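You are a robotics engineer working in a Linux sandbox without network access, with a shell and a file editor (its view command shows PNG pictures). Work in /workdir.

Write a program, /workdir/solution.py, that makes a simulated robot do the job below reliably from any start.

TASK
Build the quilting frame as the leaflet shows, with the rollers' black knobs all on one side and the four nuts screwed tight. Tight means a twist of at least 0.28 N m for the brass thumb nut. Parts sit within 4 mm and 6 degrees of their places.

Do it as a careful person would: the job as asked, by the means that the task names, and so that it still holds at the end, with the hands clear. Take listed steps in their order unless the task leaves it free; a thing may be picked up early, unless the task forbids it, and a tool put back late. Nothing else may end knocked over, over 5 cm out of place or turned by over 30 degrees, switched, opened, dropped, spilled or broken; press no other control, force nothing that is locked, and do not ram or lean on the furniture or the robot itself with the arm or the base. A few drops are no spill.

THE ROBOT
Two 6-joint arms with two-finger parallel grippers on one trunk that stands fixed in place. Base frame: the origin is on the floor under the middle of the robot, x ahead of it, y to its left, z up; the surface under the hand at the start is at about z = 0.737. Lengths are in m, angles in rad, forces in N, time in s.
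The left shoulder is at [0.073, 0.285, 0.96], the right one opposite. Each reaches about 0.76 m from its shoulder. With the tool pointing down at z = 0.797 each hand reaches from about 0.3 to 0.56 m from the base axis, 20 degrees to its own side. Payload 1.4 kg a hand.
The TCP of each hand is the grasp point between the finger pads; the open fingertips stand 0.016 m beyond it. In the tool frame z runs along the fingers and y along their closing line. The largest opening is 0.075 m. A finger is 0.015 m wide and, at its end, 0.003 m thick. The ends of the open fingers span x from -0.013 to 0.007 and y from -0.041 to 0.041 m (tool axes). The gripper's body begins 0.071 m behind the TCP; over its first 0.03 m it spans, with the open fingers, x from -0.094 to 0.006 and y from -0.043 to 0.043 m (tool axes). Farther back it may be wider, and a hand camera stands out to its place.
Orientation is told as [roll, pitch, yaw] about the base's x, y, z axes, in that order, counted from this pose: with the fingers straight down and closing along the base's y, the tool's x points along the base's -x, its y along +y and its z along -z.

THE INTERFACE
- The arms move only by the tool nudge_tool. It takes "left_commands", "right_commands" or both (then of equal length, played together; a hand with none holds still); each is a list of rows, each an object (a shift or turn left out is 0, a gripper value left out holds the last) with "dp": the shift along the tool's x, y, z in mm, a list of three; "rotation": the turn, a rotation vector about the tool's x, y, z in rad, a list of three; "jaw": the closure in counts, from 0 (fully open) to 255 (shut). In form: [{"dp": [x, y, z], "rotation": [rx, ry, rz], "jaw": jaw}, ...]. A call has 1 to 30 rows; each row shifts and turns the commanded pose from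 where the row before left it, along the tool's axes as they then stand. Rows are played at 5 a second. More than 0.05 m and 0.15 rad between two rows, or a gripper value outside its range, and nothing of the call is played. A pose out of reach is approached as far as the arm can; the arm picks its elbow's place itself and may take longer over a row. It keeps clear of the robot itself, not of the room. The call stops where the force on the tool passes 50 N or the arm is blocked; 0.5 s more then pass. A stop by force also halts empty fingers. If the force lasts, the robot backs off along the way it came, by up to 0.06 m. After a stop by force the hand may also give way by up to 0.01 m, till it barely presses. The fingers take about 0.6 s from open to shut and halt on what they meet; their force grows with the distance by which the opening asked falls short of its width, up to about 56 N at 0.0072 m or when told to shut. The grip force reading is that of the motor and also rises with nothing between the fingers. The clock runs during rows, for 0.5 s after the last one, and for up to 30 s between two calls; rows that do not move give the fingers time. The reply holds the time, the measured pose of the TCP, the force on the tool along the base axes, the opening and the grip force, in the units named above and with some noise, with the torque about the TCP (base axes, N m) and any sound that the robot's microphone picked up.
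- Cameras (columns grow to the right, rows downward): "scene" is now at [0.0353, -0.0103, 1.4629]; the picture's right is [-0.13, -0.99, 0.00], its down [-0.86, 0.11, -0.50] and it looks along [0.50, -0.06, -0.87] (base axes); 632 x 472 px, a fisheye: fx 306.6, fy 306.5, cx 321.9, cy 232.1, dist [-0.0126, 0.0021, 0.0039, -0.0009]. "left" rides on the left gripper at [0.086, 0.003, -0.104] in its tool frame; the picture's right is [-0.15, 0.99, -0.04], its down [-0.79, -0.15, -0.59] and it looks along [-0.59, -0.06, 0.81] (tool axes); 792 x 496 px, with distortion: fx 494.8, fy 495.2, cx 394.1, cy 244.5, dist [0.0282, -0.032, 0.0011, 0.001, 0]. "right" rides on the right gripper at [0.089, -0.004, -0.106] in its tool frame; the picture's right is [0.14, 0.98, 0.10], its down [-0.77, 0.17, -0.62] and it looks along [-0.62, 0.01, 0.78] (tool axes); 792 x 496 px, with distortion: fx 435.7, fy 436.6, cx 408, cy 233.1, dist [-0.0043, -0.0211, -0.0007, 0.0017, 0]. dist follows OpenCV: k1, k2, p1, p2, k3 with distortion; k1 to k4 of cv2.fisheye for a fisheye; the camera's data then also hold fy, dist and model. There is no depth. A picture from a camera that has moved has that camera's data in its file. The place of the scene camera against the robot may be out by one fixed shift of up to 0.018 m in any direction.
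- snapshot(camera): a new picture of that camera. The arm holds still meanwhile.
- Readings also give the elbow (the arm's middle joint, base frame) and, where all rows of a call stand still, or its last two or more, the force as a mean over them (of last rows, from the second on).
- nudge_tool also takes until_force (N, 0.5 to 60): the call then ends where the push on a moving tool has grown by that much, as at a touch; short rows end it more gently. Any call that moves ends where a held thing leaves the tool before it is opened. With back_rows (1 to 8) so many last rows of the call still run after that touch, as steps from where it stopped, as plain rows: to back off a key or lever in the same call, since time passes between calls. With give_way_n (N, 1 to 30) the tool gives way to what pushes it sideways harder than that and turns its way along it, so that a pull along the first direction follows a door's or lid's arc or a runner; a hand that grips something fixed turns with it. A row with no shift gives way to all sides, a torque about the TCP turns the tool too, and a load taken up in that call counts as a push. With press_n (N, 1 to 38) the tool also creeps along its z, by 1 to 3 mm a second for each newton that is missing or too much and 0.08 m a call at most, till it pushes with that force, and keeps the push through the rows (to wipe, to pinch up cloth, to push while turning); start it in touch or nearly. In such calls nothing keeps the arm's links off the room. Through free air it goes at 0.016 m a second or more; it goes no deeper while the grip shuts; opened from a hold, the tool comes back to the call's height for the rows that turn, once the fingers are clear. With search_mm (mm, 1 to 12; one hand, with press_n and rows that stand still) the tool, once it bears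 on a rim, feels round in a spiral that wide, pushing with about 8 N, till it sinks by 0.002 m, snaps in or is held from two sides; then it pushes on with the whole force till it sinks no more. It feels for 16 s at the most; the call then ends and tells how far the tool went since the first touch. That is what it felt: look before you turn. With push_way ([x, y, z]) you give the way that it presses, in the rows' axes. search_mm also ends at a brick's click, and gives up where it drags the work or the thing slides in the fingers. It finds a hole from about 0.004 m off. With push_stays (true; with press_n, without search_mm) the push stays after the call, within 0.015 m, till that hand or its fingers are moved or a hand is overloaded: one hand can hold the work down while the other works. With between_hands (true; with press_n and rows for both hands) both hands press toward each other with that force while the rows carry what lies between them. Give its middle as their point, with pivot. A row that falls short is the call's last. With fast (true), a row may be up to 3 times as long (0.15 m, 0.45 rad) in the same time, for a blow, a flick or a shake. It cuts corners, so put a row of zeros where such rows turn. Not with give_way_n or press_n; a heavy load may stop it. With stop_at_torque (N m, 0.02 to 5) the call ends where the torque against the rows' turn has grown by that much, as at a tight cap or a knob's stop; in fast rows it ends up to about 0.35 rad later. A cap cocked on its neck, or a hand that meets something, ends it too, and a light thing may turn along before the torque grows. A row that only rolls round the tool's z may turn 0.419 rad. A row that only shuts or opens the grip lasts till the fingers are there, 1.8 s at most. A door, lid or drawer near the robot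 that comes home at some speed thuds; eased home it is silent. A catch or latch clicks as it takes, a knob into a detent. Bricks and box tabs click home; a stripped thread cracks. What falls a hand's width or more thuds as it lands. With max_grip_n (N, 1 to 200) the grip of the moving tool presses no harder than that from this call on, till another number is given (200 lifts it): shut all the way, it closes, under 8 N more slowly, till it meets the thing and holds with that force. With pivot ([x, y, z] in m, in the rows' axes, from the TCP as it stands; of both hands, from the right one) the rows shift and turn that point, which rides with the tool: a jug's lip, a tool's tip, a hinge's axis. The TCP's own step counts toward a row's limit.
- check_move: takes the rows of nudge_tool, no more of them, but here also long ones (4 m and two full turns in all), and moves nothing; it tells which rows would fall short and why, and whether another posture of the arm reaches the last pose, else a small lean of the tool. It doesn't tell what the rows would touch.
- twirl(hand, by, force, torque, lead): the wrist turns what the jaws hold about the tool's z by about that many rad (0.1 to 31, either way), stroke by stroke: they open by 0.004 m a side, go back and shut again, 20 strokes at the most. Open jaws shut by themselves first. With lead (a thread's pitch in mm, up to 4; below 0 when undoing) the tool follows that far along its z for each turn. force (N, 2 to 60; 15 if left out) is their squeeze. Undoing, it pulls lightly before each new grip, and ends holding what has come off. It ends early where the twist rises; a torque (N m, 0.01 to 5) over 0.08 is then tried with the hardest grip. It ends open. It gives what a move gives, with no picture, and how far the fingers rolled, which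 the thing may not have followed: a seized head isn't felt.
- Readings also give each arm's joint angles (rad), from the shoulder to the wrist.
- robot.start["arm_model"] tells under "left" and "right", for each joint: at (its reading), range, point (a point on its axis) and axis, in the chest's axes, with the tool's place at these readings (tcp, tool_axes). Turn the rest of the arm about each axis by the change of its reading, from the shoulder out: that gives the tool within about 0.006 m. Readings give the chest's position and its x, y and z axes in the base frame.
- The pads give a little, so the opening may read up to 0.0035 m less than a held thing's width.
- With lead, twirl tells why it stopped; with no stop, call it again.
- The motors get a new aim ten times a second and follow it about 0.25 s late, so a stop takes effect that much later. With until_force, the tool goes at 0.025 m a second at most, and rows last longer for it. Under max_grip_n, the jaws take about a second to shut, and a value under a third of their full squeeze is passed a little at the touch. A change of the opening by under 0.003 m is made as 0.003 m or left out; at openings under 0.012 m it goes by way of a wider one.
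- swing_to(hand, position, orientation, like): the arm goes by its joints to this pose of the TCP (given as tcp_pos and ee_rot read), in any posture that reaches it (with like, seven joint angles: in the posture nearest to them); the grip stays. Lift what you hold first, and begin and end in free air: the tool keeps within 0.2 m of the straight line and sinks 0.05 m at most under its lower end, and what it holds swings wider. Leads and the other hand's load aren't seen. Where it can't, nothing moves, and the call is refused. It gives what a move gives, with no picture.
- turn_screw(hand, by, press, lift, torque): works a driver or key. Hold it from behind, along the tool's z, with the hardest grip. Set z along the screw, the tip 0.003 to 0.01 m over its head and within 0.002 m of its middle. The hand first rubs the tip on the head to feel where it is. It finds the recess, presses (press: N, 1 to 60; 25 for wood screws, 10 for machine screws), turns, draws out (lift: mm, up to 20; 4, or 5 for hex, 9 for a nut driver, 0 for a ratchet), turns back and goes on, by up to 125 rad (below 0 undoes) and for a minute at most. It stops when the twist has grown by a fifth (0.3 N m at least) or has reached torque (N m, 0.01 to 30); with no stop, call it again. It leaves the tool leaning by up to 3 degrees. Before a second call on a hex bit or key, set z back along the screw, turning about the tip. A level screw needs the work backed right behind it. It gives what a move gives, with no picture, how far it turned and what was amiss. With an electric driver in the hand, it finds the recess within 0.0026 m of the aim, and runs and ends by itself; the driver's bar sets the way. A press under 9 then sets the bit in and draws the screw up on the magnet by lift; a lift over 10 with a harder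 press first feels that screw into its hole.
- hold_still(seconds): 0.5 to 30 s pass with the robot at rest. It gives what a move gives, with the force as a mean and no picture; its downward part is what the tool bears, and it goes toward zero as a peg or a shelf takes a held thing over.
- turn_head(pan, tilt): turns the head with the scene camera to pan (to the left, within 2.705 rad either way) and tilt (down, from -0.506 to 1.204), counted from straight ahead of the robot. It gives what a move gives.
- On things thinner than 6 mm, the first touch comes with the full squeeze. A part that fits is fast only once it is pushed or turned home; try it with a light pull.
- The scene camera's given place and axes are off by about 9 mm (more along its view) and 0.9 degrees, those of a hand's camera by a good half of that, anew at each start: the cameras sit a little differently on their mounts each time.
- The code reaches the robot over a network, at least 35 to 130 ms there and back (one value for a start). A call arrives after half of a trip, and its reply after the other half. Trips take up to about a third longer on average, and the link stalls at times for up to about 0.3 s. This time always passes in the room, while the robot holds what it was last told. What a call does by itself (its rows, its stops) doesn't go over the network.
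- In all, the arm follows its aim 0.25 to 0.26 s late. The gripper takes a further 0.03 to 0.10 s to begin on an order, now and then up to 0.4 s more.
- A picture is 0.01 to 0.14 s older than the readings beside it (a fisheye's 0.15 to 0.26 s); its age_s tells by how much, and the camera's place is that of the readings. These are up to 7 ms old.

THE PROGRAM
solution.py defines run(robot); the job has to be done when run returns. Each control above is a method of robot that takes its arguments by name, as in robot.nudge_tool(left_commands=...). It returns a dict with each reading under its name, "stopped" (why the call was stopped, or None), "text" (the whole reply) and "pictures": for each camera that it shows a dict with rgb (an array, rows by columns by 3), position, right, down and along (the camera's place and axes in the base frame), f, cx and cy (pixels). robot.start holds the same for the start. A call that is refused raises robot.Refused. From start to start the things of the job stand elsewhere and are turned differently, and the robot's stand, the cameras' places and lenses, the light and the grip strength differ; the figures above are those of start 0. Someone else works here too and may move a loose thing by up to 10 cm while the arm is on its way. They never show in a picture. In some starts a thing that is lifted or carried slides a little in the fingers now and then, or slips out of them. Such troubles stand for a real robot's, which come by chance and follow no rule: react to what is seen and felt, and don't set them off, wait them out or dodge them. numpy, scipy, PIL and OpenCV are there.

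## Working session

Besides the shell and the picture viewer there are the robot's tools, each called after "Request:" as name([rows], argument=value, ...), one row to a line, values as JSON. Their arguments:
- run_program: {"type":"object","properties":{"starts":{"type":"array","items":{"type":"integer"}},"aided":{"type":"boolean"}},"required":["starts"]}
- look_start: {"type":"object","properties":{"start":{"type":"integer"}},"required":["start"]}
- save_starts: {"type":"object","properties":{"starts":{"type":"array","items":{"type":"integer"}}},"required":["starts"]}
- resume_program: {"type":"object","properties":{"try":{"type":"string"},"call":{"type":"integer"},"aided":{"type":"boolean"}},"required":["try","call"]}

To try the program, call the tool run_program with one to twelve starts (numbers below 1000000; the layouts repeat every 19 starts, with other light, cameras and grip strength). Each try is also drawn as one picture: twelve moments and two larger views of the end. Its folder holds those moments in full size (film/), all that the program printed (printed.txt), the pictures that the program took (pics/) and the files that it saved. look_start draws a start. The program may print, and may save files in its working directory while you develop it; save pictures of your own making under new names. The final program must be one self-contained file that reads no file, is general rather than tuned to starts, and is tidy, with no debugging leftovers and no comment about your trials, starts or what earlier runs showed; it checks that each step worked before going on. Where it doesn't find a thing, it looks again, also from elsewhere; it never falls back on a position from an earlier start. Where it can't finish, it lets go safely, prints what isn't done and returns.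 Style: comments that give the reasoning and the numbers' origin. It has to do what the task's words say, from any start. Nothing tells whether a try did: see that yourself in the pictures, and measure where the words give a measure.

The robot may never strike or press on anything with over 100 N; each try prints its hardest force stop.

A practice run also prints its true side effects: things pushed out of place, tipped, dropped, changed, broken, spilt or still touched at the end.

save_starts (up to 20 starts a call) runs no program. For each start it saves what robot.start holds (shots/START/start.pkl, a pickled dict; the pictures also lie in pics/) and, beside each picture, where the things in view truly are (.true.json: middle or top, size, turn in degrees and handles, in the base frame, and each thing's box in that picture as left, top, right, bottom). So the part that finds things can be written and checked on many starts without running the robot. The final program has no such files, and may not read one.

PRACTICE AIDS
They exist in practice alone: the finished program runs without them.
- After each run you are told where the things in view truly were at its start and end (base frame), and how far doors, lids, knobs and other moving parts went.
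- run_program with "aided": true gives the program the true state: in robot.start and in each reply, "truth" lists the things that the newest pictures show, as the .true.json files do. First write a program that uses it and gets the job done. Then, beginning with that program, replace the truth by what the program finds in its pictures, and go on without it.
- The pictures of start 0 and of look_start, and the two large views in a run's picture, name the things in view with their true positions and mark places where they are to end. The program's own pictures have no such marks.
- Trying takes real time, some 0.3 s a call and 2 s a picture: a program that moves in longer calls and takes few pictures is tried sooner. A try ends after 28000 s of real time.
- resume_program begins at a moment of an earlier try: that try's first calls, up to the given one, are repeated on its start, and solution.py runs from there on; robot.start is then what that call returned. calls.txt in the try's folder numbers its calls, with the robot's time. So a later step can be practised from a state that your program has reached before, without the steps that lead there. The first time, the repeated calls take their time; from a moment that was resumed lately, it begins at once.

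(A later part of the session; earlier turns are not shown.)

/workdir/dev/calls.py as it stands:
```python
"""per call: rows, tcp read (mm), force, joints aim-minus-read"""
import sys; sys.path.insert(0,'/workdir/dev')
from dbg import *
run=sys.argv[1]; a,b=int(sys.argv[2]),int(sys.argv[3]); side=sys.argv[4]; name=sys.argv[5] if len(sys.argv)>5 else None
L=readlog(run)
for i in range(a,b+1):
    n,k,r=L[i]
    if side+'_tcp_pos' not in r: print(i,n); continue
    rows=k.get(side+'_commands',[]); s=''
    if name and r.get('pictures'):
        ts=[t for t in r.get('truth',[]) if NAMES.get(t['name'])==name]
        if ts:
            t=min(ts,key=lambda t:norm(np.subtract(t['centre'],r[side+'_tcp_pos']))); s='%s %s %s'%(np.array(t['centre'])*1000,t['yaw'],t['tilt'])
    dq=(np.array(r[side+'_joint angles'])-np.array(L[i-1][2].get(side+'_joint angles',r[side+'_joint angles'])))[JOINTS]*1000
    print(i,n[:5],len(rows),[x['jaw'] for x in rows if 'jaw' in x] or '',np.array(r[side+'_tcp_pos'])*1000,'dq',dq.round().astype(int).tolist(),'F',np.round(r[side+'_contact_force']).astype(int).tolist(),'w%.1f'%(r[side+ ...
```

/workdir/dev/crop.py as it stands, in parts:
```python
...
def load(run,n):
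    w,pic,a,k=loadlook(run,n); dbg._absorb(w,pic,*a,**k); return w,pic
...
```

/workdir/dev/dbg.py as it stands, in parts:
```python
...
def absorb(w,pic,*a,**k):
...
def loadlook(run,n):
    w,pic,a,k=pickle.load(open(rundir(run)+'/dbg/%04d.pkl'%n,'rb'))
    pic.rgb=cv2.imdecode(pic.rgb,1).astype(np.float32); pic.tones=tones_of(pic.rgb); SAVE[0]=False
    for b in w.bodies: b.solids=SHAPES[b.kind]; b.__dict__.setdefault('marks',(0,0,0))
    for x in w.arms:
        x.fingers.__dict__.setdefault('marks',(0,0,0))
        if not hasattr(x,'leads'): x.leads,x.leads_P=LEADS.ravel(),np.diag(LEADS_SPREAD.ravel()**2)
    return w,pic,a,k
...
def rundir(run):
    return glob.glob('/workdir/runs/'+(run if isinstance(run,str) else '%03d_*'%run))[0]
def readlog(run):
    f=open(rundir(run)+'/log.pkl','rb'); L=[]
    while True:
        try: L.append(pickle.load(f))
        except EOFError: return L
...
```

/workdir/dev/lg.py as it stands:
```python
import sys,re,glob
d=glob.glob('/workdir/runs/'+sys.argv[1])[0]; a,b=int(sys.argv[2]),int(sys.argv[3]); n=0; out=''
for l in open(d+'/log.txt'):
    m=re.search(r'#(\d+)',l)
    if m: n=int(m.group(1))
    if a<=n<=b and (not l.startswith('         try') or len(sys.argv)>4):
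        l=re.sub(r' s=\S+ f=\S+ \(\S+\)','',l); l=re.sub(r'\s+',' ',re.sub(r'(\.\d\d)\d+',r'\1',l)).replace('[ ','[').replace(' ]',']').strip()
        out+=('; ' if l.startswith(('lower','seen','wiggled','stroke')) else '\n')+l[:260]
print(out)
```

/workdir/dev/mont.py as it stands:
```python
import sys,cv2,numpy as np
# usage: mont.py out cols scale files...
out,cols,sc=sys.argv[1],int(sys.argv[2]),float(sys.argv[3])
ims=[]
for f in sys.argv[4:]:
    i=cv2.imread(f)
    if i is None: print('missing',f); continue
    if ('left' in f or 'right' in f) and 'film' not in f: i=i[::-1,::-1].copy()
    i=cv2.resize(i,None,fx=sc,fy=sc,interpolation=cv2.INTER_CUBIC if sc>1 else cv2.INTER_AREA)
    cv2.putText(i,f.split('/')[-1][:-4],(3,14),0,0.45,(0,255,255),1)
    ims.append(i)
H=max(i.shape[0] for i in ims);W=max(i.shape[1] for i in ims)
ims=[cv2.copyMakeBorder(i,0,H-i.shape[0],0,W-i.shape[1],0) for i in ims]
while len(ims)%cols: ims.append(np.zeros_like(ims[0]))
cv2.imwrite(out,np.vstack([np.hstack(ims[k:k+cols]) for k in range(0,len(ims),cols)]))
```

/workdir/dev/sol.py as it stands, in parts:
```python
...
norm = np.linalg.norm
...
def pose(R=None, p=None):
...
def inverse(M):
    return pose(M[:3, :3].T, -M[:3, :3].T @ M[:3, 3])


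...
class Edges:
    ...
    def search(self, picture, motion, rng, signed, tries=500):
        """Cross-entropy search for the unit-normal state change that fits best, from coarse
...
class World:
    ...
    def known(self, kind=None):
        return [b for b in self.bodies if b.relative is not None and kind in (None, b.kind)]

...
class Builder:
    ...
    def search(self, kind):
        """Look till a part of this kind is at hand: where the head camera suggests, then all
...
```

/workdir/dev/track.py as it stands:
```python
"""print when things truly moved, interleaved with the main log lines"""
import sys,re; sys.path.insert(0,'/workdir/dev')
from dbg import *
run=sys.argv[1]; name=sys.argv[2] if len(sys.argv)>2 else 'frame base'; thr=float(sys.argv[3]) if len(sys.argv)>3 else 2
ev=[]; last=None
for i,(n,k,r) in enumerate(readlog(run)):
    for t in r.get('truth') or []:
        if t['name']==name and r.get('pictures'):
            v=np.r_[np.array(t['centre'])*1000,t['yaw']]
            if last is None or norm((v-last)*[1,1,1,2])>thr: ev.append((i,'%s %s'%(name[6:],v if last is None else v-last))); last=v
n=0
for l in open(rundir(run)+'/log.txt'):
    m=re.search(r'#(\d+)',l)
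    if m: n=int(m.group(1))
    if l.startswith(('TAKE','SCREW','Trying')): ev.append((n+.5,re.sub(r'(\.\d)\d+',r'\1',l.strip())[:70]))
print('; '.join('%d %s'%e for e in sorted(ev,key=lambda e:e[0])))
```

View /workdir/pics/a.png

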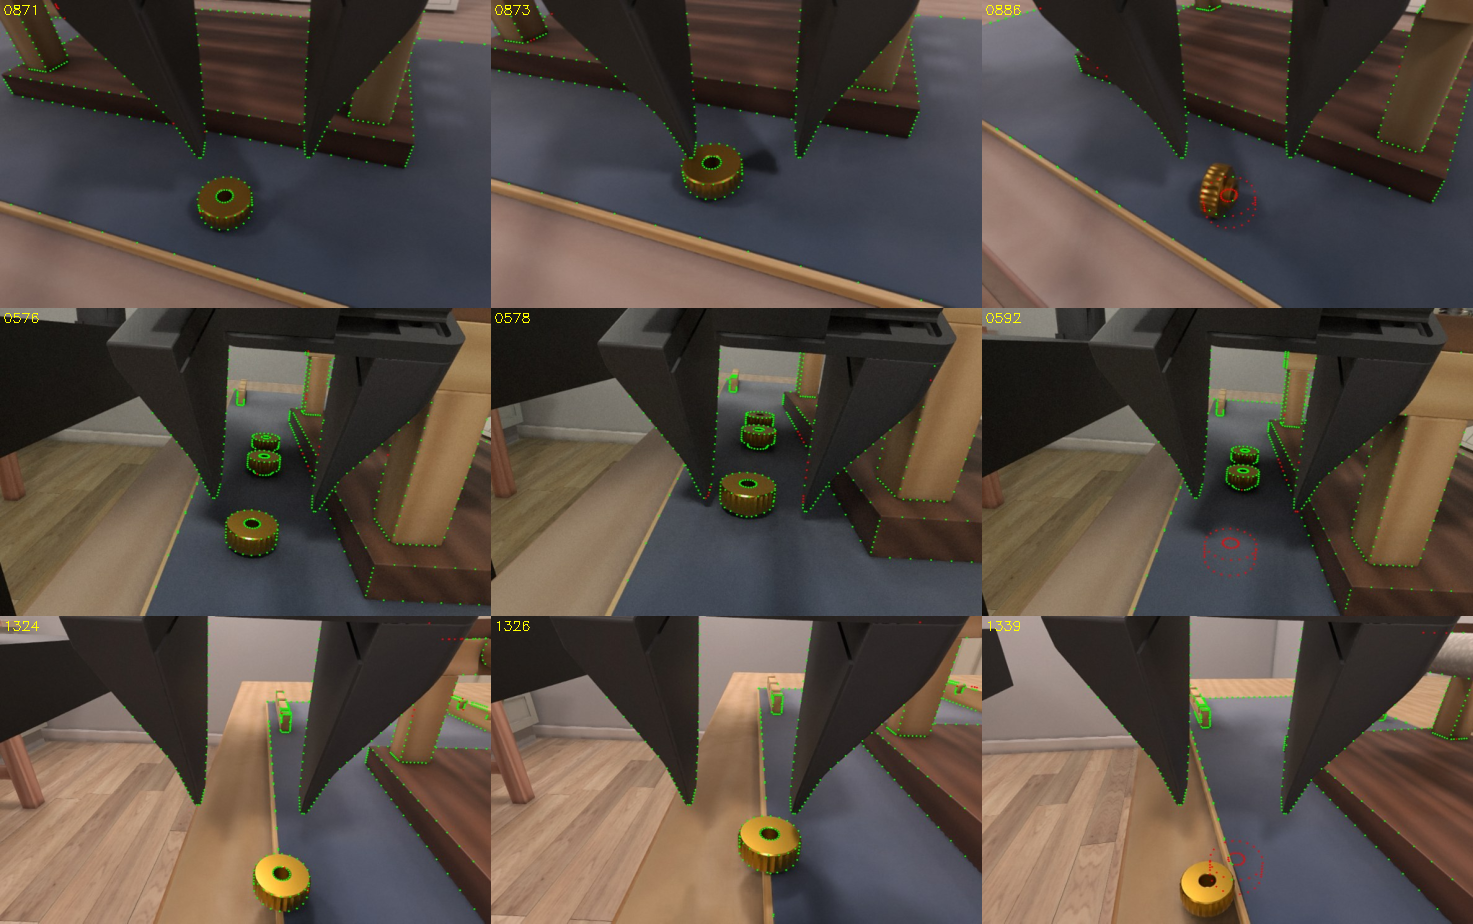

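```bash
cd /workdir && cat > dev/aims.py <<'E'
"""joint aim minus reading, at looks"""
import sys; sys.path.insert(0,'/workdir/dev')
from dbg import *
run=sys.argv[1]
last=None
for n in map(int,sys.argv[2:]):
    w,pic,a,k=loadlook(run,n); arm=pic.arm; w.absorb(pic,*a,**k)
    nut=min(w.known()[2:],key=lambda b:norm(b.pose[:3,3]-arm.pose[:3,3]))
    print(n,'rel',(inverse(arm.pose)@nut.pose)[:3,3]*1000,'aim-q',(arm.aim_q-arm.q)*1000,'dq',0 if last is None else (arm.q-last)*1000,'leads',arm.leads[:6]*1000,arm.leads[6:12]*1000); last=arm.q
E
python dev/aims.py 029_start141 871 873;python dev/aims.py 029_start73 576 578; python dev/aims.py 029_start142 1324 1326
```

```text
  look #0 right cam 1.3mm 0.14deg s=0.9696 f=0.82 (0.2s) 
871 rel [15.9 15.1 45.4] aim-q [ 25.5 -17.9 -16.7   2.5  20.1  13.1] dq 0 leads [ -2.7 -35.5   0.3  21.    5.1  -4.4] [ 7.6 29.8 17.9 25.2 22.5 13.8]
  look #0 right cam 1.4mm 0.12deg s=0.9696 f=0.85 (0.1s) 
873 rel [10.4 14.5 23.8] aim-q [ 37.  -26.1  30.7 -11.3 -14.6  34.6] dq [  4.1  55.7  16.2 -64.1  -6.6   3.3] leads [ -0.2 -37.1   1.   20.5   5.4  -2.6] [ 7.7 29.8 17.9 25.2 22.5 13.8]
  look #0 right cam 1.6mm 0.34deg s=0.9834 f=0.82 (0.3s) 
576 rel [11.   5.2 40.5] aim-q [ 28.2 -20.4  13.1  -1.2  15.7  35.4] dq 0 leads [-0.  -9.1 -7.3  4.5 -2.4  1.3] [ 6.7 29.1 16.3 21.3 17.9 14.7]
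  look #0 right cam 0.3mm 0.10deg s=0.9834 f=0.71 (0.3s) 
578 rel [-0.1  4.4 20.5] aim-q [ 24.7 -20.5  15.7  -7.  -19.5  36.6] dq [  1.   66.2  25.2 -89.9  -6.7  -0.4] leads [  1.1 -14.7  -7.4   6.1  -2.3   2.8] [ 6.8 29.  16.3 21.3 17.9 14.7]
  look #0 right cam 2.9mm 0.53deg s=0.9404 f=0.87 (0.2s)  rai7:0.53/6
1324 rel [ 25.  -16.9  49.7] aim-q [ 15.1   6.7 -44.4  49.   44.9   8.8] dq 0 leads [ 21.7 -28.4 -27.8  36.1  -4.3  17.3] [ 9.  26.7 17.5 22.7 21.1 17.7]
  look #0 right cam 0.9mm 0.16deg s=0.9404 f=0.87 (0.2s) 
1326 rel [ 17.5 -13.2  26.8] aim-q [  1.8  -0.5   2.2  -1.7  46.2 -18.6] dq [ -7.7  42.6  24.2 -71.5  -0.1 -11.5] leads [ 20.3 -28.3 -27.   34.5   0.   14.9] [ 9.  26.7 17.5 22.7 21.3 17.7]
```

```bash
cd /workdir && cat > /tmp/ld.py <<'E'
import sys; sys.path.insert(0,'/workdir/dev')
from dbg import *
for run in sys.argv[1:]:
    fs=sorted(glob.glob(rundir(run)+'/dbg/*.pkl')); L=readlog(run)
    print(run,'swings',[(i,k['hand'][0]) for i,(n,k,r) in enumerate(L) if n=='swing_to'])
    last=-100
    for f in fs:
        n=int(f[-8:-4])
        if n-last<110: continue
        last=n
        w,pic,a,k=pickle.load(open(f,'rb'))
        rows=[sum(len(k.get(s+'_commands',[])) for _,k,_ in L[:n]) for s in ('left','right')]
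        print(n,rows,*[(x.leads[:6]*1000).round().astype(int) for x in w.arms])
E
python /tmp/ld.py 029_start141 029_start62; python - <<'E'
import sys; sys.path.insert(0,'/workdir/dev')
from dbg import *
L=readlog('029_start141'); print(L[872][2]['text'][:1200]); print(L[872][1])
E
```

```text
029_start141 swings [(839, 'l')]
11 [34, 67] [ 1 -3 -2 -2  0  2] [ 0 -5 -4 -1  0  2]
121 [181, 531] [ 1 -4  2 -5 -4  1] [  0  -2 -14   0   2  -3]
235 [428, 882] [  0  -4 -10  -2  -4   0] [-1 -2 -2 -7 -1 -6]
345 [817, 1006] [ 1 -9 -5  3  1 -3] [-2 -5  7 -9 -1 -6]
457 [1025, 1336] [ 0 -9 -5  2  0  0] [-3 -7 -1 -5  3 -2]
583 [1686, 1336] [ -4 -13   9  -2   1   1] [-3 -7 -1 -5  3 -2]
696 [1857, 1871] [ -4 -10   8   1  -1  -4] [ -1 -11  12   0   5 -11]
813 [2386, 2184] [ 1 -9  0 -3 -2  0] [-4 -9 -5  4  5 -6]
925 [2807, 2728] [-1 -4 -3 -2 -2 -1] [ 25 -35 -14  21  -5  23]
1035 [3270, 3311] [ 0 -4 -6  0 -3  0] [  0 -46  19  11 -17  -2]
1145 [3537, 3904] [  0  -2 -10   3  -1   0] [ 13 -47  10  13  -9  15]
1256 [3928, 4662] [ 2 -4 -4 -5  2  2] [ 13 -46   1  26 -10  13]
1367 [4240, 5293] [ 5 -4 -8  2  2  0] [ 13 -46   4  17 -16  13]
1477 [4584, 5970] [ 5 -3 -6 -2  2  1] [  8 -43   3  28 -15  13]
029_start62 swings [(517, 'l'), (530, 'l'), (542, 'l'), (547, 'l'), (570, 'l'), (577, 'l'), (594, 'l'), (599, 'l'), (606, 'l'), (613, 'l'), (618, 'l'), (623, 'l'), (630, 'l'), (635, 'l'), (640, 'l'), (647, 'l'), (653, 'l'), (658, 'l')]
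11 [34, 65] [ 0 -3  0 -1  0 -2] [-1 -6  0 -3  0  0]
122 [500, 290] [ 1 -3 -7 -3  0 -3] [-2  0 -8 -1 -1  2]
232 [660, 717] [ 0 -3 -5 -1 -1  1] [-5 -6 -6 -5 -4 -5]
343 [872, 1109] [  0   3 -17  -4   2   2] [-4 -5 -6  2  1 -4]
453 [1137, 1371] [ 2 -2 -6 -4  6  0] [ -1  -5 -10   3  -3  -1]
572 [1661, 1409] [-1 -1 -8  4  3  5] [-2 -1 -9  1 -3 -1]
682 [2176, 1443] [  1  -7 -10   5   3   5] [-2 -5 -7  3 -3 -3]
794 [2176, 2095] [  1  -7 -10   5   3   5] [ -1   7 -25  21   1  -8]
907 [2724, 2365] [ 3 -1 -8  5  0  3] [ -2   4 -19  12   0  -4]
1021 [3153, 2871] [ 5 -6  2 -5  1  5] [ -5   2 -23   6   0 -12]
1135 [3449, 3307] [  5  -1 -13   8   4   1] [ -4   6 -13   0  -1  -4]
1248 [3625, 3600] [ 6 -3 -5 -2  1  4] [ -6   8 -10   0   0  -5]
t: 1786.7
left_tcp_pos: [0.2402, 0.4865, 0.9928]
left_ee_rot: [0.009, 0.077, 0.785]
left_contact_force: [5.8, 4.0, 1.7]
left_moment: [0.01, -0.21, -0.06]
left_grip_width: 0.0418
left_grip_force: 0.0
left_joint angles: [-0.794, 0.19, 0.0, 1.583, 1.445, 1.58, -0.009]
left_elbow: [0.1089, 0.35, 1.219]
right_tcp_pos: [0.3844, -0.0915, 0.7891]
right_ee_rot: [-0.047, -0.287, 0.304]
right_contact_force: [1.2, -0.2, 3.4]
right_moment: [-0.21, 0.05, 0.07]
right_grip_width: 0.0446
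right_grip_force: 0.0
right_joint angles: [0.593, 0.567, 0.0, 1.885, 0.428, 1.696, 0.281]
right_elbow: [0.1943, -0.2089, 1.1829]
right joints allow a turn about the tool's z of: [1.745, -2.443]
chest position: [-0.0001, -0.0003, 0.96]
chest axes: [[1.0, 0.0, 0.0], [0.0, 1.0, 0.0], [0.0, 0.0, 1.0]]
head pan, tilt: [-0.002, 1.051]
{'right_commands': [{'dp': [16.890118932830877, -4.735311949189774, 12.348488329313788], 'rotation': [-0.0005885352655832255, 0.04189831750241436, 0.008690784266448988]}, {'dp': [3.3297188238609055, 7.568740109648253, 3.564848508385454], 'rotation': [-0.025569436446406423, 0.004817021748220974, -0.0012800273940452333]}, {'dp': [2.2265038358829647, 3.8982198855117, 4.00164958601279], 'rotation': [-0.004053217241247913, -0.0016539660854829282, -0.001309020357556701]}, {'dp': [2.227027477166965, 3.8875885406500776, 4.012312489927727], 'rotation': [-0.004055846380280752, -0.0016512745662308267, -0.0013074970888935491]}, {'dp': [0, 0, 0]}]}
```

```bash
cd /workdir && for d in runs/02[1-9]_*; do f=$d/log.txt; [ -f $f ] || f=$d/printed.txt; n=$(grep -c "^TAKE" $f); s=$(grep -E "^(TAKE|SCREW|Trying.*(left the tool|slipped))" $f | grep -B1 "^Trying" | grep "^TAKE" | cut -d' ' -f2 | tr '\n' ' '); echo -n "$(basename $d | cut -c10-):$n[$s] "; done; echo; grep -h "left the tool" runs/029_start142/log.txt | grep "#" | cut -c1-260
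```

```text
76:0[] 77:0[] 80:0[] 81:0[] 84:0[] 85:0[] 86:0[] 87:0[] 88:0[] 89:0[] 91:0[] 92:0[] 102:0[] 107:0[] 109:0[] 112:0[] 95:0[] 97:0[] 116:18[] 121:16[] 126:13[] 128:17[] 131:5[] 132:16[] 0:0[] 2:0[] 4:0[] 118:1[] 61:1[] 62:0[] 65:1[] 73:8[] 96:1[] 118:16[] 133:2[] 134:16[] 139:21[] 141:18[] 142:30[roller nut nut nut ] 143:6[] 144:4[] 146:15[] 148:17[] 62:17[] 73:21[] 
   #329 nudge_tool: stopped in row 8 (left hand): the held thing left the tool; the commanded pose is now the measured one stopped in row 8 (left hand): the held thing left the tool; the commanded pose is now the measured one
   #881 nudge_tool: stopped in row 6 (right hand): the held thing left the tool; the commanded pose is now the measured one stopped in row 6 (right hand): the held thing left the tool; the commanded pose is now the measured one
   #902 nudge_tool: stopped in row 6 (left hand): the held thing left the tool; the commanded pose is now the measured one stopped in row 6 (left hand): the held thing left the tool; the commanded pose is now the measured one
   #926 nudge_tool: stopped in row 10 (left hand): the held thing left the tool; the commanded pose is now the measured one heard: thud|stopped in row 10 (left hand): the held thing left the tool; the commanded pose is now the measured one
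   #1301 nudge_tool: stopped in row 20 (left hand): the held thing left the tool; the commanded pose is now the measured one stopped in row 20 (left hand): the held thing left the tool; the commanded pose is now the measured one
```

```bash
cd /workdir && for d in runs/02[1-3]_*; do f=$d/log.txt; [ -f $f ] || f=$d/printed.txt;  echo -n "$(basename $d | cut -c10-):$(grep -c "sits" $f)/$(grep -cE "^Trying.*(left the tool|slipped)" $f) "; done; echo; python dev/lg.py 029_start142 872 945 | cut -c1-170 | grep -v "^look #[0-9]* [a-z]* cam [0-9.]*mm [0-9.]*deg$"; python dev/calls.py 029_start142 877 884 right nut; python dev/calls.py 029_start142 899 903 left nut;  python dev/calls.py 029_start142 921 927 left nut; python dev/calls.py 029_start142 324 330 left roller
```

```text
76:0/0 77:0/0 80:0/0 81:0/0 84:0/0 85:0/0 86:0/0 87:0/0 88:0/0 89:0/0 91:0/0 92:0/0 102:0/0 107:0/0 109:0/0 112:0/0 95:0/0 97:0/0 116:15/1 121:15/0 126:12/0 128:15/0 131:4/0 132:15/1 

look #874 right cam 4.1mm 0.71deg leg5:0.63/27
#881 nudge_tool: stopped in row 6 (right hand): the held thing left the tool; the commanded pose is now the measured one stopped in row 6 (right hand): the held thing lef
Trying again, as the right arm stopped: stopped in row 6 (right hand): the held thing left the tool; the commanded pose is now the measured one.
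look #886 scene cam 0.2mm 0.06deg leg3:0.31/11 leg5:0.49/22
look #887 scene cam 0.3mm 0.02deg leg3:0.33/11 leg5:0.52/22
look #890 left cam 1.0mm 0.27deg rol8:0.61/12 rol9:0.57/23
TAKE nut 12 left True 45.00 0.02
#902 nudge_tool: stopped in row 6 (left hand): the held thing left the tool; the commanded pose is now the measured one stopped in row 6 (left hand): the held thing left 
Trying again, as the left arm stopped: stopped in row 6 (left hand): the held thing left the tool; the commanded pose is now the measured one.
look #907 scene cam 0.1mm 0.01deg leg3:0.33/11 leg5:0.53/22
look #908 scene cam 0.2mm 0.01deg leg3:0.36/11 leg5:0.53/22
TAKE nut 12 left True 45.00 0.02
look #925 left cam 1.5mm 0.29deg nut15:0.78/32 ERR[-0.3 -0.3 -0.1] tilt 0/0.3
#926 nudge_tool: stopped in row 10 (left hand): the held thing left the tool; the commanded pose is now the measured one heard: thud|stopped in row 10 (left hand): the he
Trying again, as the left arm stopped: stopped in row 10 (left hand): the held thing left the tool; the commanded pose is now the measured one.
look #930 scene cam 0.1mm 0.01deg leg3:0.33/11 leg5:0.53/22
look #931 scene cam 0.1mm 0.01deg leg3:0.34/11 leg5:0.53/22
TAKE nut 12 left True 45.00 0.02
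look #941 left cam 0.6mm 0.06deg nut15:0.79/25[-1.2 0.7 2.4][1.8 0.9 -0.]
877 nudge 3  [397.8  -0.1 778.9] dq [0, 0, 0, 0, 0, 0] F [-6, -12, 2] w43.6  
878 nudge 2  [401.5   5.5 775.9] dq [0, 5, -2, -34, -5, -10] F [-6, -12, 3] w43.6  
879 nudge 1 [255] [402.8   7.4 775.7] dq [-2, 4, -7, -5, -2, -2] F [-5, -10, 3] w24.8  
880 nudge 1 [255] [402.9   7.2 775.7] dq [0, -2, 2, 0, 0, -2] F [-4, -8, 2] w24.1  
881 nudge 6  [403.2   6.2 799.6] dq [-2, -47, -10, 51, 2, -10] F [1, 1, -1] w0.0 stopped in row 6 (right hand): the held thing left the tool; the commanded pose is now the measured one 
882 nudge 1 [207] [403.3   6.2 799.5] dq [0, 0, 1, -2, 0, 0] F [-1, 0, 0] w13.9  
883 swing 0  [403.3   6.2 799.5] dq [0, 0, 0, 0, 0, 0] F [0, 1, -1] w13.9  
884 nudge 30  [ 253.4 -473.9 1005.2] dq [-1635, -787, 355, 396, -747, -1512] F [1, 1, -4] w13.9  
899 nudge 2  [395.7  15.  782.6] dq [-2, 22, -16, -7, -9, 5] F [-6, 4, 4] w42.9  
900 nudge 1 [255] [396.8  13.8 783.8] dq [0, 0, 0, -10, -1, 2] F [-4, 2, 3] w24.8  
901 nudge 1 [255] [397.   14.  783.7] dq [-1, 0, 0, 0, 0, 1] F [-6, 4, 2] w24.1  
902 nudge 6  [395.8  16.2 807.8] dq [-2, -73, -10, 90, 0, -3] F [0, -1, -1] w0.0 stopped in row 6 (left hand): the held thing left the tool; the commanded pose is now the measured one 
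903 nudge 1 [207] [395.5  15.6 807.8] dq [2, 0, 0, 0, 0, 0] F [0, 0, 0] w13.9  
921 nudge 2  [399.5  51.1 774.3] dq [12, -2, -2, 6, 16, 2] F [2, -1, 0] w43.6  
922 nudge 1 [255] [399.8  51.2 774.4] dq [0, 0, 0, 0, 1, 0] F [3, -3, 0] w24.8  
923 nudge 1 [255] [399.5  51.4 774.4] dq [0, 0, 0, 1, 0, 0] F [1, 1, 0] w24.1  
924 nudge 6  [400.4  52.1 798.6] dq [-4, -46, -25, 74, 0, -4] F [0, 1, -6] w24.1  
925 snapshot
926 nudge 30  [345.5  92.1 936. ] dq [0, 0, 0, 0, 0, 0] F [0, 0, -1] w0.0 stopped in row 10 (left hand): the held thing left the tool; the commanded pose is now the measured one 
927 nudge 1 [207] [345.6  92.1 936. ] dq [0, 0, 0, 0, 0, 0] F [0, -1, 0] w13.9  
324 nudge 2  [528.9 476.5 784. ] dq [0, 7, 2, -11, 2, 0] F [1, 0, 4] w35.3  
325 nudge 1 [255] [528.3 476.5 781.6] dq [0, 6, 0, -1, 0, 0] F [2, 1, 3] w22.1  
326 nudge 1 [255] [528.4 476.1 781.6] dq [0, 0, 0, 0, 0, 2] F [3, 1, 3] w21.5  
327 nudge 7  [527.  473.7 803.6] dq [3, -37, -26, 68, 2, 0] F [0, -1, -6] w21.5  
328 snapshot
329 nudge 30  [528. 472. 941.] dq [0, 0, 0, 0, 0, 0] F [0, 0, -1] w0.0 stopped in row 8 (left hand): the held thing left the tool; the commanded pose is now the measured one 
330 nudge 1 [207] [528.  472.  940.8] dq [0, 0, 0, 0, 0, 0] F [0, 0, 0] w13.9  
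```

```bash
cd /workdir && cat > dev/stalls.py <<'E'
import sys,glob,re,collections
R=collections.defaultdict(list)
for pat in sys.argv[1:]:
  for d in sorted(glob.glob('/workdir/runs/'+pat)):
    cur=None
    try: f=open(d+'/log.txt')
    except OSError: f=open(d+'/printed.txt')
    for l in f:
        t=l.split()
        if not t: continue
        if t[0]=='TAKE': cur=[]; R[t[1]].append(cur)
        elif t[0] in('seen','wiggled','dip') and cur is not None: cur.append({'seen':'','wiggled':'w','dip':'d'}[t[0]]+'%.0f'%float(t[1]))
for k,v in R.items():
    v=[x for x in v if x]; many=[x for x in v if len([y for y in x if y[0]!='d'])>1]
    print(k,len(v),'with stalls',len(many),' | '.join(' '.join(x) for x in many))
E
python dev/stalls.py '023*' '029*'
```

```text
leg 76 with stalls 42 16 w14 16 w15 16 w6 1 w-2 | 17 w17 17 w8 8 w2 | 4 w0 | 14 w15 14 w12 4 w0 | 16 w15 16 w15 16 w14 15 w16 15 w14 15 w10 11 w9 11 w12 12 w10 11 w8 11 w8 12 w5 6 w3 11 w11 11 w11 10 w8 27 w19 20 w15 18 w13 14 w14 16 w13 18 w12 14 w11 13 w9 9 w6 14 w10 8 w8 7 w6 7 w5 14 w14 14 w13 14 w13 12 w11 9 w5 6 w-1 | 17 w16 17 w18 17 w7 7 w2 1 | 17 w18 17 w17 17 w6 6 w2 3 w3 16 w17 16 w7 1 w0 | 16 w9 1 w1 | 16 w16 16 w8 7 w4 5 w1 | 11 w1 | 16 w16 16 w4 2 w1 | 16 w11 1 w1 | 15 w15 15 w14 15 w14 4 w1 | 18 w17 19 w15 19 w15 19 w15 19 w15 19 w14 19 w15 19 w15 19 w15 19 w15 19 w15 18 w15 19 w14 19 w15 19 w14 19 w15 19 w17 19 w16 19 w17 18 w15 19 w15 19 w15 19 w16 19 w15 19 w15 19 w15 19 w14 19 w14 19 w16 18 w16 16 w7 5 w1 | 11 w-1 | 18 w18 18 w18 18 w18 18 w18 18 w18 18 w18 18 w18 18 w18 18 w18 18 w18 18 w18 18 w18 18 w18 18 w19 18 w18 18 w18 18 w18 18 w18 18 w18 18 w18 18 w18 18 w18 18 w18 18 w18 18 w18 18 w18 18 w18 | 2 w2 | 14 w3 1 | 15 w3 0 | 15 w1 -0 | 15 w9 0 | 15 w17 15 w15 15 w15 15 | 16 w16 16 w15 16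 w15 16 16 w16 16 w15 16 w16 17 17 w16 15 w5 1 | 14 w4 1 | 15 w0 -0 | 15 w0 0 | 12 w2 -0 | 16 w5 1 | 14 w7 0 | 15 w14 15 w0 -0 | 10 w-2 0 | 13 w1 0 | 15 w5 0 | 15 w-0 -0 | 14 w4 0 | 16 w2 -0 | 14 w6 0 | 17 w16 17 w18 17 w17 17 17 w17 17 w19 17 w6 1 | 13 w1 -0 | 16 w15 16 w2 0 | 16 w16 15 w16 16 w-0 1 | 14 w4 0
rail 33 with stalls 11 47 w45 47 w46 44 w35 26 w7 2 w0 | 45 w44 46 w45 47 w44 42 w36 35 w31 32 w21 23 w18 15 w13 14 37 w28 11 w9 4 w1 2 | 43 w37 -2 | 48 w46 48 w35 -1 | 48 w45 44 w42 44 w40 44 w40 43 0 | 48 w45 47 w45 44 w46 46 w45 45 -0 | 46 w30 12 w-1 -0 | 49 w30 1 | 47 w46 47 w42 0 | 49 w48 49 w47 49 w46 32 w6 3 | 31 w4 1 w-1 0
roller 39 with stalls 4 12 w-0 | 2 w-0 | 14 w-0 1 | 8 w8 8 w5 7 w7 7 12 w-1 2 w-1 0
keeper 26 with stalls 10 3 w2 3 w3 2 w3 24 w15 4 w3 3 w4 3 w3 4 w4 3 w2 3 w3 3 w3 2 w2 2 w3 3 w3 3 w2 3 w2 3 w4 3 w2 | 2 w-0 | 3 w2 3 | 20 w11 0 | 6 w-2 1 | 2 w4 3 | 24 w10 0 | 2 w2 2 | 23 w9 1 | 19 w3 1
nut 49 with stalls 9 4 w4 4 w4 4 w0 | 5 w-0 | 4 w-3 -3 | 11 w-2 -3 | 2 w-1 -3 | 2 w-1 -3 | 1 w0 2 | 2 w-1 -1 | 2 w2 2 w3 2
shove 0 with stalls 0 
early 0 with stalls 0 
```

```bash
cd /workdir && python - <<'E'
import glob,re
out=[]
for d in sorted(glob.glob('/workdir/runs/02[39]*')):
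    k=None
    for l in open(d+'/log.txt'):
        t=l.split()
        if not t: continue
        if t[0]=='TAKE': k=t[1]; s=[]
        if k=='nut' and t[0] in('seen','wiggled'): s.append(t[0][0]+t[1])
        if k=='nut' and t[0]=='lower': s.append('l'+t[2])
        if k=='nut' and t[0]=='sits': out.append(' '.join(s)+' ='+re.findall(r'-?\d+\.\d*',l)[2])
print(' | '.join(out))
E
python dev/lg.py 029_start148 1150 1345 | cut -c1-150 | grep -v "^look #[0-9]* [a-z]* cam [0-9.]*mm [0-9.]*deg$" | head -50; python dev/track.py 029_start148 | cut -c600-
```

```text
l-1.2 s-0.1 =-1.6 | l4.4 s4.2 w4.0 l4.0 s3.9 w3.5 l3.8 s4.5 w0.5 =-0.2 | l-0.6 s-0.5 =-1.2 | l0.1 s-0.3 =-0.8 | l-0.9 s-1.1 =-1.2 | l-1.4 s-0.1 =-0.7 | l-0.7 s-0.6 =-0.6 | l-0.2 s-0.1 =-0.2 | l-1.8 s-0.9 =-0.8 | l4.1 s4.6 w-0.0 =-0.9 | l-1.6 s-1.0 =-1.1 | l-0.7 s-1.2 =-1.1 | l-1.0 s0.1 =-0.9 | l-1.2 s-1.0 =-1. | l-1.2 s-0.7 =0.1 | l-2.0 s-2.2 =-1.8 | l-3.4 s-2.2 =-1.9 | l0.3 s0.4 =-1.5 | l-2.4 s-2.3 =-1.3 | l3.8 s3.9 w-3.0 l-3.3 s-2.6 =-2.6 | l0.4 s0.4 =-2.4 | l-3.1 s-2.9 =-2.7 | l11.4 s10.9 w-1.5 l-3.5 s-3.4 =-2.5 | l2.4 s1.7 w-1.4 l-2.8 s-2.6 =-2.9 | l1.4 s2.0 w-0.7 l-2.5 s-2.6 =-3. | l-2.9 s-2.6 =-2.2 | l-2.8 s-2.3 =-2.4 | l-1.3 s-1.2 =-1.6 | l-0.5 s-0.8 =-1.4 | l-3.0 s-1.0 =-1.3 | l-1.4 s-0.6 =-0.8 | l-0.1 s0.0 =0.1 | l1.1 s1.3 w0.2 l0.8 s1.7 =1.5 | l-1.2 s-0.1 =1.3 | l0.1 s0.3 =-0.2 | l1.1 s0.0 =0.6 | l-0.5 s-0.4 =-0.8 | l2.3 s2.2 w-1.4 l-2.1 s-0.8 =-0.9 | l-1.1 s-0.7 =-1. | l-0.6 s-1.6 =-0.8 | l-1.2 s-1.3 =-1.1 | l-2.2 s-1.7 =-1.1 | l-1.5 s-0.6 =-0.4 | l-1.1 s-1.0 =-0.2 | l-0.4 s0.0 =0.1 | l0.3 s0.0 =0.4 | l0.8 s1.2 =0.1 | l0.3 s0.2 =0.1

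look #1152 left cam 0.5mm 0.06deg; stroke 16 0.0 -1.0
SCREW left [45. 43.7 -56.3] 4.17e-05
look #1163 left cam 1.4mm 0.13deg kee11:0.61/8
twist 40 0.17 [0.0, 0.11, 0.12, 0.21, 0.3, 0.39, 0.52, 0.64] gap 0.0
SCREW right [55. 72.4 7.4] 0.00
look #1189 right cam 2.2mm 0.28deg bas1:0.82/7[-1.1 2.3 0.][0. -0. -0.3] nut13:0.33/34
look #1192 scene cam 1.2mm 0.03deg bas1:0.89/65[0.8 -0.9 -0.][0. -0. -0.] kee12:0.65/16
look #1204 right cam 7.1mm 0.17deg nut13:0.53/32
look #1210 right cam 5.1mm 0.10deg bas1:0.01/22 rai6:0.52/17 rol8:0.03/21 kee11:0.60/29 kee12:0.27/15 nut13:0.00/35 nut14:0.00/9 nut15:0.18/36
look #1213 right cam 2.5mm 0.05deg bas1:0.00/24 rai6:0.17/18 rol8:0.02/30 rol9:0.04/22 rol10:0.20/27 kee12:0.41/31 nut13:0.00/23 nut14:0.00/9 nut15:0.
Trying again, as the grip missed a nut on its stud.
look #1223 scene cam 0.4mm 0.05deg bas1:0.87/50[-29.5 26.3 -0.][0. -0. -9.8]
SCREW right [45. 81.4 -18.6] 0.00
look #1227 right cam 4.2mm 0.22deg leg4:0.25/11 rol10:0.53/21 kee12:0.60/26 nut13:0.26/42
look #1242 right cam 7.7mm 0.22deg leg4:0.02/9 rai6:0.09/17 rol8:0.11/31 rol9:0.09/33 rol10:0.14/22 kee12:0.33/34 nut13:0.23/32
look #1247 right cam 7.0mm 0.09deg leg4:0.01/7 rai6:0.14/17 rol8:0.07/35 rol9:0.07/35 rol10:0.11/19 kee12:0.31/33 nut13:0.17/33
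look #1252 right cam 3.1mm 0.43deg leg4:0.48/10 rai6:0.31/17 rol8:0.09/35 rol9:0.11/35 rol10:0.18/33 nut13:0.26/34 nut15:0.52/19
Trying again, as the grip missed a nut on its stud.
look #1260 scene cam 0.3mm 0.07deg bas1:0.83/52[6.4 17.6 -0.][-0. -0. 2.6] rol8:0.62/53
SCREW left [45. 16.9 -73.1] 0.00
twist 40 0.17 [0.0, 0.01, 0.02, 0.01, 0.02, -0.01, 0.0, 0.05, 0.03, 0.03, 0.0] gap 0.2
look #1298 left cam 0.5mm 0.13deg rol8:0.62/20
twist 200 0.18 [0.0, 0.6, 0.63] gap -0.1
SCREW left [10. 100. -100.] 0.00
twist 40 0.11 [0.0, 0.77, 0.55] gap -0.1
SCREW left [10. 65. -135.] 1.55e-06
look #1344 left cam 1.7mm 0.15deg rol10:0.64/32
ht True 30.0 0.0; 484 TAKE nut 11 left True 37.5 0.0; 513 SCREW left [ 45.   43.8 -56.2] 0.0; 640 TAKE nut 12 right True 45.0 0.0; 667 base [-1. -1.  0. -1.]; 671 SCREW right [55.  72.2  7.2] 0.0; 851 TAKE nut 13 left True 15.0 0.0; 878 SCREW left [  10.    92.5 -107.5] 0.0; 965 Trying again, as the left arm stopped: stopped in row 20 (left hand): ; 970 SCREW left [  10.    92.5 -107.5] 0.0; 979 Trying again, as the left arm stopped: stopped in row 20 (left hand): ; 983 SCREW left [  10.    92.5 -107.5] 4.3e-05; 992 Trying again, as the left arm stopped: stopped in row 22 (left hand): ; 997 SCREW left [  10.    92.5 -107.5] -2.6e-05; 1006 Trying again, as the left arm stopped: stopped in row 23 (left hand): ; 1011 SCREW left [  10.    92.5 -107.5] -8.3e-05; 1014 base [-2.  1.  0.  0.]; 1023 TAKE nut 14 left True 22.5 0.0; 1060 SCREW left [  40.    32.9 -107.1] 0.0; 1158 SCREW left [ 45.   43.7 -56.3] 4.1e-05; 1184 SCREW right [55.  72.4  7.4] 0.0; 1204 base [-3.  9.  0.  0.]; 1213 Trying again, as the grip missed a nut on its stud.; 1223 SCREW right [ 45.   81.4 -18.6] 0.0; 1252 Trying again, as the grip missed a nut on its stud.; 1260 SCREW left [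 45.   16.9 -73.1] 0.0; 1264 base [-19.  37.   0.  -6.]; 1318 base [-2.  2.  0. -1.]; 1318 SCREW left [  10.  100. -100.] 0.0; 1340 base [-13.  -3.   0.  -6.]; 1340 SCREW left [  10.   65. -135.] 1.5e-06
```

```bash
cd /workdir && python dev/calls.py 029_start148 1186 1213 right nut; python dev/mont.py pics/a.png 2 0.8 runs/029_start148/dbg/1189.jpg runs/029_start148/dbg/1204.jpg runs/029_start148/dbg/1210.jpg runs/029_start148/dbg/1227.jpg
```

```text
1186 nudge 1 [112] [ 243.2 -493.5  993. ] dq [0, 0, 0, 0, 0, 0] F [0, 2, 0] w42.2  
1187 nudge 30  [608.6 -68.5 890.5] dq [1167, 588, -241, -1239, -227, -145] F [-12, -4, 1] w42.2  
1188 nudge 7  [614.3 -40.4 893.7] dq [42, 30, -21, -73, -1, -19] F [-12, -9, 1] w41.9  
1189 snapshot
1190 nudge 30  [ 270.2 -500.5  981.8] dq [0, 0, 0, 0, 0, 0] F [7, -6, 2] w42.2  
1191 nudge 6  [ 251.3 -499.2  986.8] dq [-42, -21, 12, 46, 7, 9] F [7, -6, 2] w42.2  
1192 snapshot
1193 nudge 30  [606.7 -66.2 887.1] dq [0, 0, 0, 0, 0, 0] F [-11, -4, 1] w42.2  
1194 nudge 7  [614.2 -39.2 894.2] dq [37, 21, -17, -82, -3, -21] F [-9, -9, 3] w41.9  
1195 nudge 1 [112] [614.2 -39.1 894.3] dq [2, 0, 0, 0, 0, 0] F [-9, -7, 2] w41.9  
1196 nudge 8  [616.2 -36.3 893.7] dq [1, -2, 29, -61, 1, 4] F [8, -2, 3] w41.9  
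1197 nudge 6  [627.1 -32.2 892.2] dq [-75, 152, -284, 243, -384, -369] F [-13, -4, 2] w41.9  
1198 nudge 3  [620.8 -33.9 891.7] dq [27, -79, 155, -135, 137, 163] F [15, 2, 2] w41.9  
1199 nudge 3  [618.4 -33.6 890.7] dq [38, -52, 108, -106, 183, 146] F [13, 1, 2] w41.9  
1200 nudge 3  [615.7 -33.5 889.5] dq [38, -26, 51, -42, 171, 133] F [12, 1, 2] w41.9  
1201 nudge 3  [613.8 -33.  888.9] dq [44, -6, 5, 5, 187, 126] F [3, -3, 0] w41.9  
1202 nudge 3  [612.6 -29.8 886.2] dq [44, 20, -28, 28, 176, 125] F [-11, -10, 3] w41.9  
1203 nudge 10  [622.6 -29.2 889.1] dq [-184, 139, -277, 248, -855, -684] F [-11, -3, 2] w41.8  
1204 snapshot
1205 nudge 2  [611.7 -23.7 891. ] dq [0, 0, 0, 0, 0, 0] F [16, 2, 0] w41.9  
1206 nudge 2  [611.2 -23.6 890.8] dq [0, 0, 1, 0, 0, 0] F [10, 0, 0] w41.8  
1207 nudge 2  [609.8 -23.2 890.8] dq [1, -3, 6, 0, 0, 0] F [16, 2, 1] w41.8  
1208 nudge 1 [255] [592.4 -14.5 884.4] dq [16, 0, 3, 54, -26, 3] F [11, 2, 0] w0.0  
1209 nudge 1 [112] [591.5 -13.9 884.4] dq [2, 0, 0, 2, -4, 4] F [8, 1, 0] w42.1  
1210 snapshot
1211 nudge 1 [255] [582.8  -9.9 880.1] dq [0, 0, 0, 0, 0, 0] F [8, 1, 0] w0.0  
1212 nudge 1 [112] [583.8 -10.7 879.7] dq [0, 0, 0, -2, 5, 0] F [6, 1, 0] w42.2  
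1213 snapshot
```

View /workdir/pics/a.png

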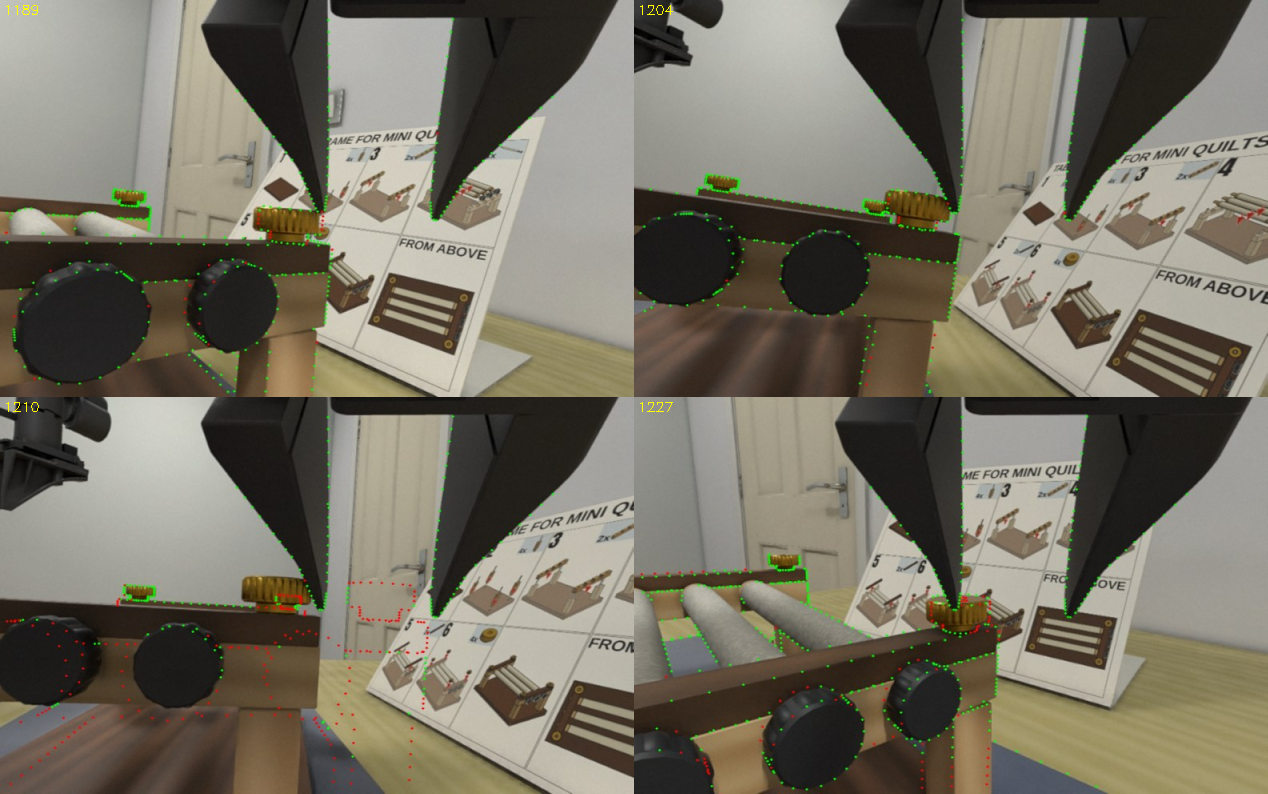

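```bash
cd /workdir && python - <<'E'
import sys,re; sys.path.insert(0,'/workdir/dev')
from dbg import *
for d in sorted(glob.glob('/workdir/runs/02[39]*')):
    k=None; out=[]; run=os.path.basename(d); L=readlog(run); T={t['name']:t for t in L[0][2].get('truth') or []}
    if not T: continue
    for l in open(d+'/log.txt'):
        t=l.split()
        if not t: continue
        m=re.search(r'look #(\d+).* s=(\S+)',l)
        if m: n,s=int(m.group(1)),m.group(2)
        if t[0]=='TAKE': k=t[1]
        if k=='nut' and t[0]=='sits':
            z=max(t['centre'][2] for t in L[n][2]['truth'] if 'nut' in t['name'])
            out.append(re.findall(r'-?\d+\.\d*',l)[2]+'/%.0f'%(1000*(z-T['frame base']['foot_top_z'][1])))
    if out: print(run,s,T['frame leg']['size'],T['frame base']['size'],T['brass thumb nut']['size'],out,'expected %.1f'%(121.7*float(s)))
E
```

```text
Traceback (most recent call last):
  File "<stdin>", line 14, in <module>
KeyError: 'frame base'
```

```bash
cd /workdir && python - <<'E'
import sys,re; sys.path.insert(0,'/workdir/dev')
from dbg import *
for d in sorted(glob.glob('/workdir/runs/02[39]*')):
    k=None; out=[]; run=os.path.basename(d); L=readlog(run); T={t['name']:t for x in L[:30] for t in x[2].get('truth') or []}
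    if not T: continue
    for l in open(d+'/log.txt'):
        t=l.split()
        if not t: continue
        m=re.search(r'look #(\d+).* s=(\S+)',l)
        if m: n,s=int(m.group(1)),m.group(2)
        if t[0]=='TAKE': k=t[1]
        if k=='nut' and t[0]=='sits':
            z=max(t['centre'][2] for t in L[n][2]['truth'] if 'nut' in t['name'])
            out.append(re.findall(r'-?\d+\.\d*',l)[2]+'/%.0f'%(1000*(z-T['frame base']['foot_top_z'][1])))
    if out: print(run[4:],s,T['frame leg']['size'],T['frame base']['size'][1],*out,'exp %.1f'%(121.7*float(s)))
E
```

```text
start116 0.9556 [0.023, 0.023, 0.128] 0.191 -1.6/116 -0.2/116 -1.2/116 -0.8/116 exp 116.3
start121 0.9334 [0.022, 0.022, 0.125] 0.187 -1.2/113 -0.7/113 -0.6/113 -0.2/113 exp 113.6Traceback (most recent call last):
  File "<stdin>", line 14, in <module>
KeyError: 'frame base'
```

```bash
cd /workdir && python - <<'E'
import sys,re; sys.path.insert(0,'/workdir/dev')
from dbg import *
for d in sorted(glob.glob('/workdir/runs/02[39]*')):
    k=None; out=[]; run=os.path.basename(d); L=readlog(run); T={t['name']:t for x in L[:300][::-1] for t in x[2].get('truth') or []}
    if 'frame base' not in T: continue
    for l in open(d+'/log.txt'):
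        t=l.split()
        if not t: continue
        m=re.search(r'look #(\d+).* s=(\S+)',l)
        if m: n,s=int(m.group(1)),m.group(2)
        if t[0]=='TAKE': k=t[1]
        if k=='nut' and t[0]=='sits':
            z=max(t['centre'][2] for t in L[n][2]['truth'] if 'nut' in t['name'])
            out.append(re.findall(r'-?\d+\.\d*',l)[2]+'/%.0f'%(1000*(z-T['frame base']['foot_top_z'][1])))
    if out: print(run[4:],s,T['frame leg']['size'][2],T['frame base']['size'][1],*out,'exp %.1f'%(121.7*float(s)))
E
```

```text
start116 0.9556 0.128 0.191 -1.6/116 -0.2/116 -1.2/116 -0.8/116 exp 116.3
start121 0.9334 0.125 0.187 -1.2/113 -0.7/113 -0.6/113 -0.2/113 exp 113.6
start128 0.9425 0.126 0.189 -0.8/113 -0.9/113 -1.1/113 exp 114.7
start132 0.9261 0.124 0.186 -1.1/112 -0.9/112 -1./112 0.1/112 exp 112.7
start134 0.9783 0.131 0.196 -1.8/117 -1.9/117 -1.5/117 exp 119.1
start139 0.9609 0.129 0.193 -1.3/115 -2.6/115 -2.4/115 -2.7/115 -2.5/115 -2.9/115 -3./115 exp 116.9
start141 0.9695 0.13 0.194 -2.2/115 -2.4/115 -1.6/115 exp 118.0
start142 0.9408 0.127 0.189 -1.4/114 -1.3/114 -0.8/114 0.1/114 exp 114.5
start146 0.9924 0.133 0.198 1.5/121 1.3/121 -0.2/121 0.6/121 exp 120.8
start148 0.9579 0.128 0.192 -0.8/116 -0.9/116 -1./116 -0.8/116 exp 116.6
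start62 0.9625 0.129 0.193 -1.1/116 -1.1/116 -0.4/116 -0.2/116 exp 117.1
start73 0.9828 0.132 0.197 0.1/119 0.4/119 0.1/119 0.1/119 exp 119.6
```

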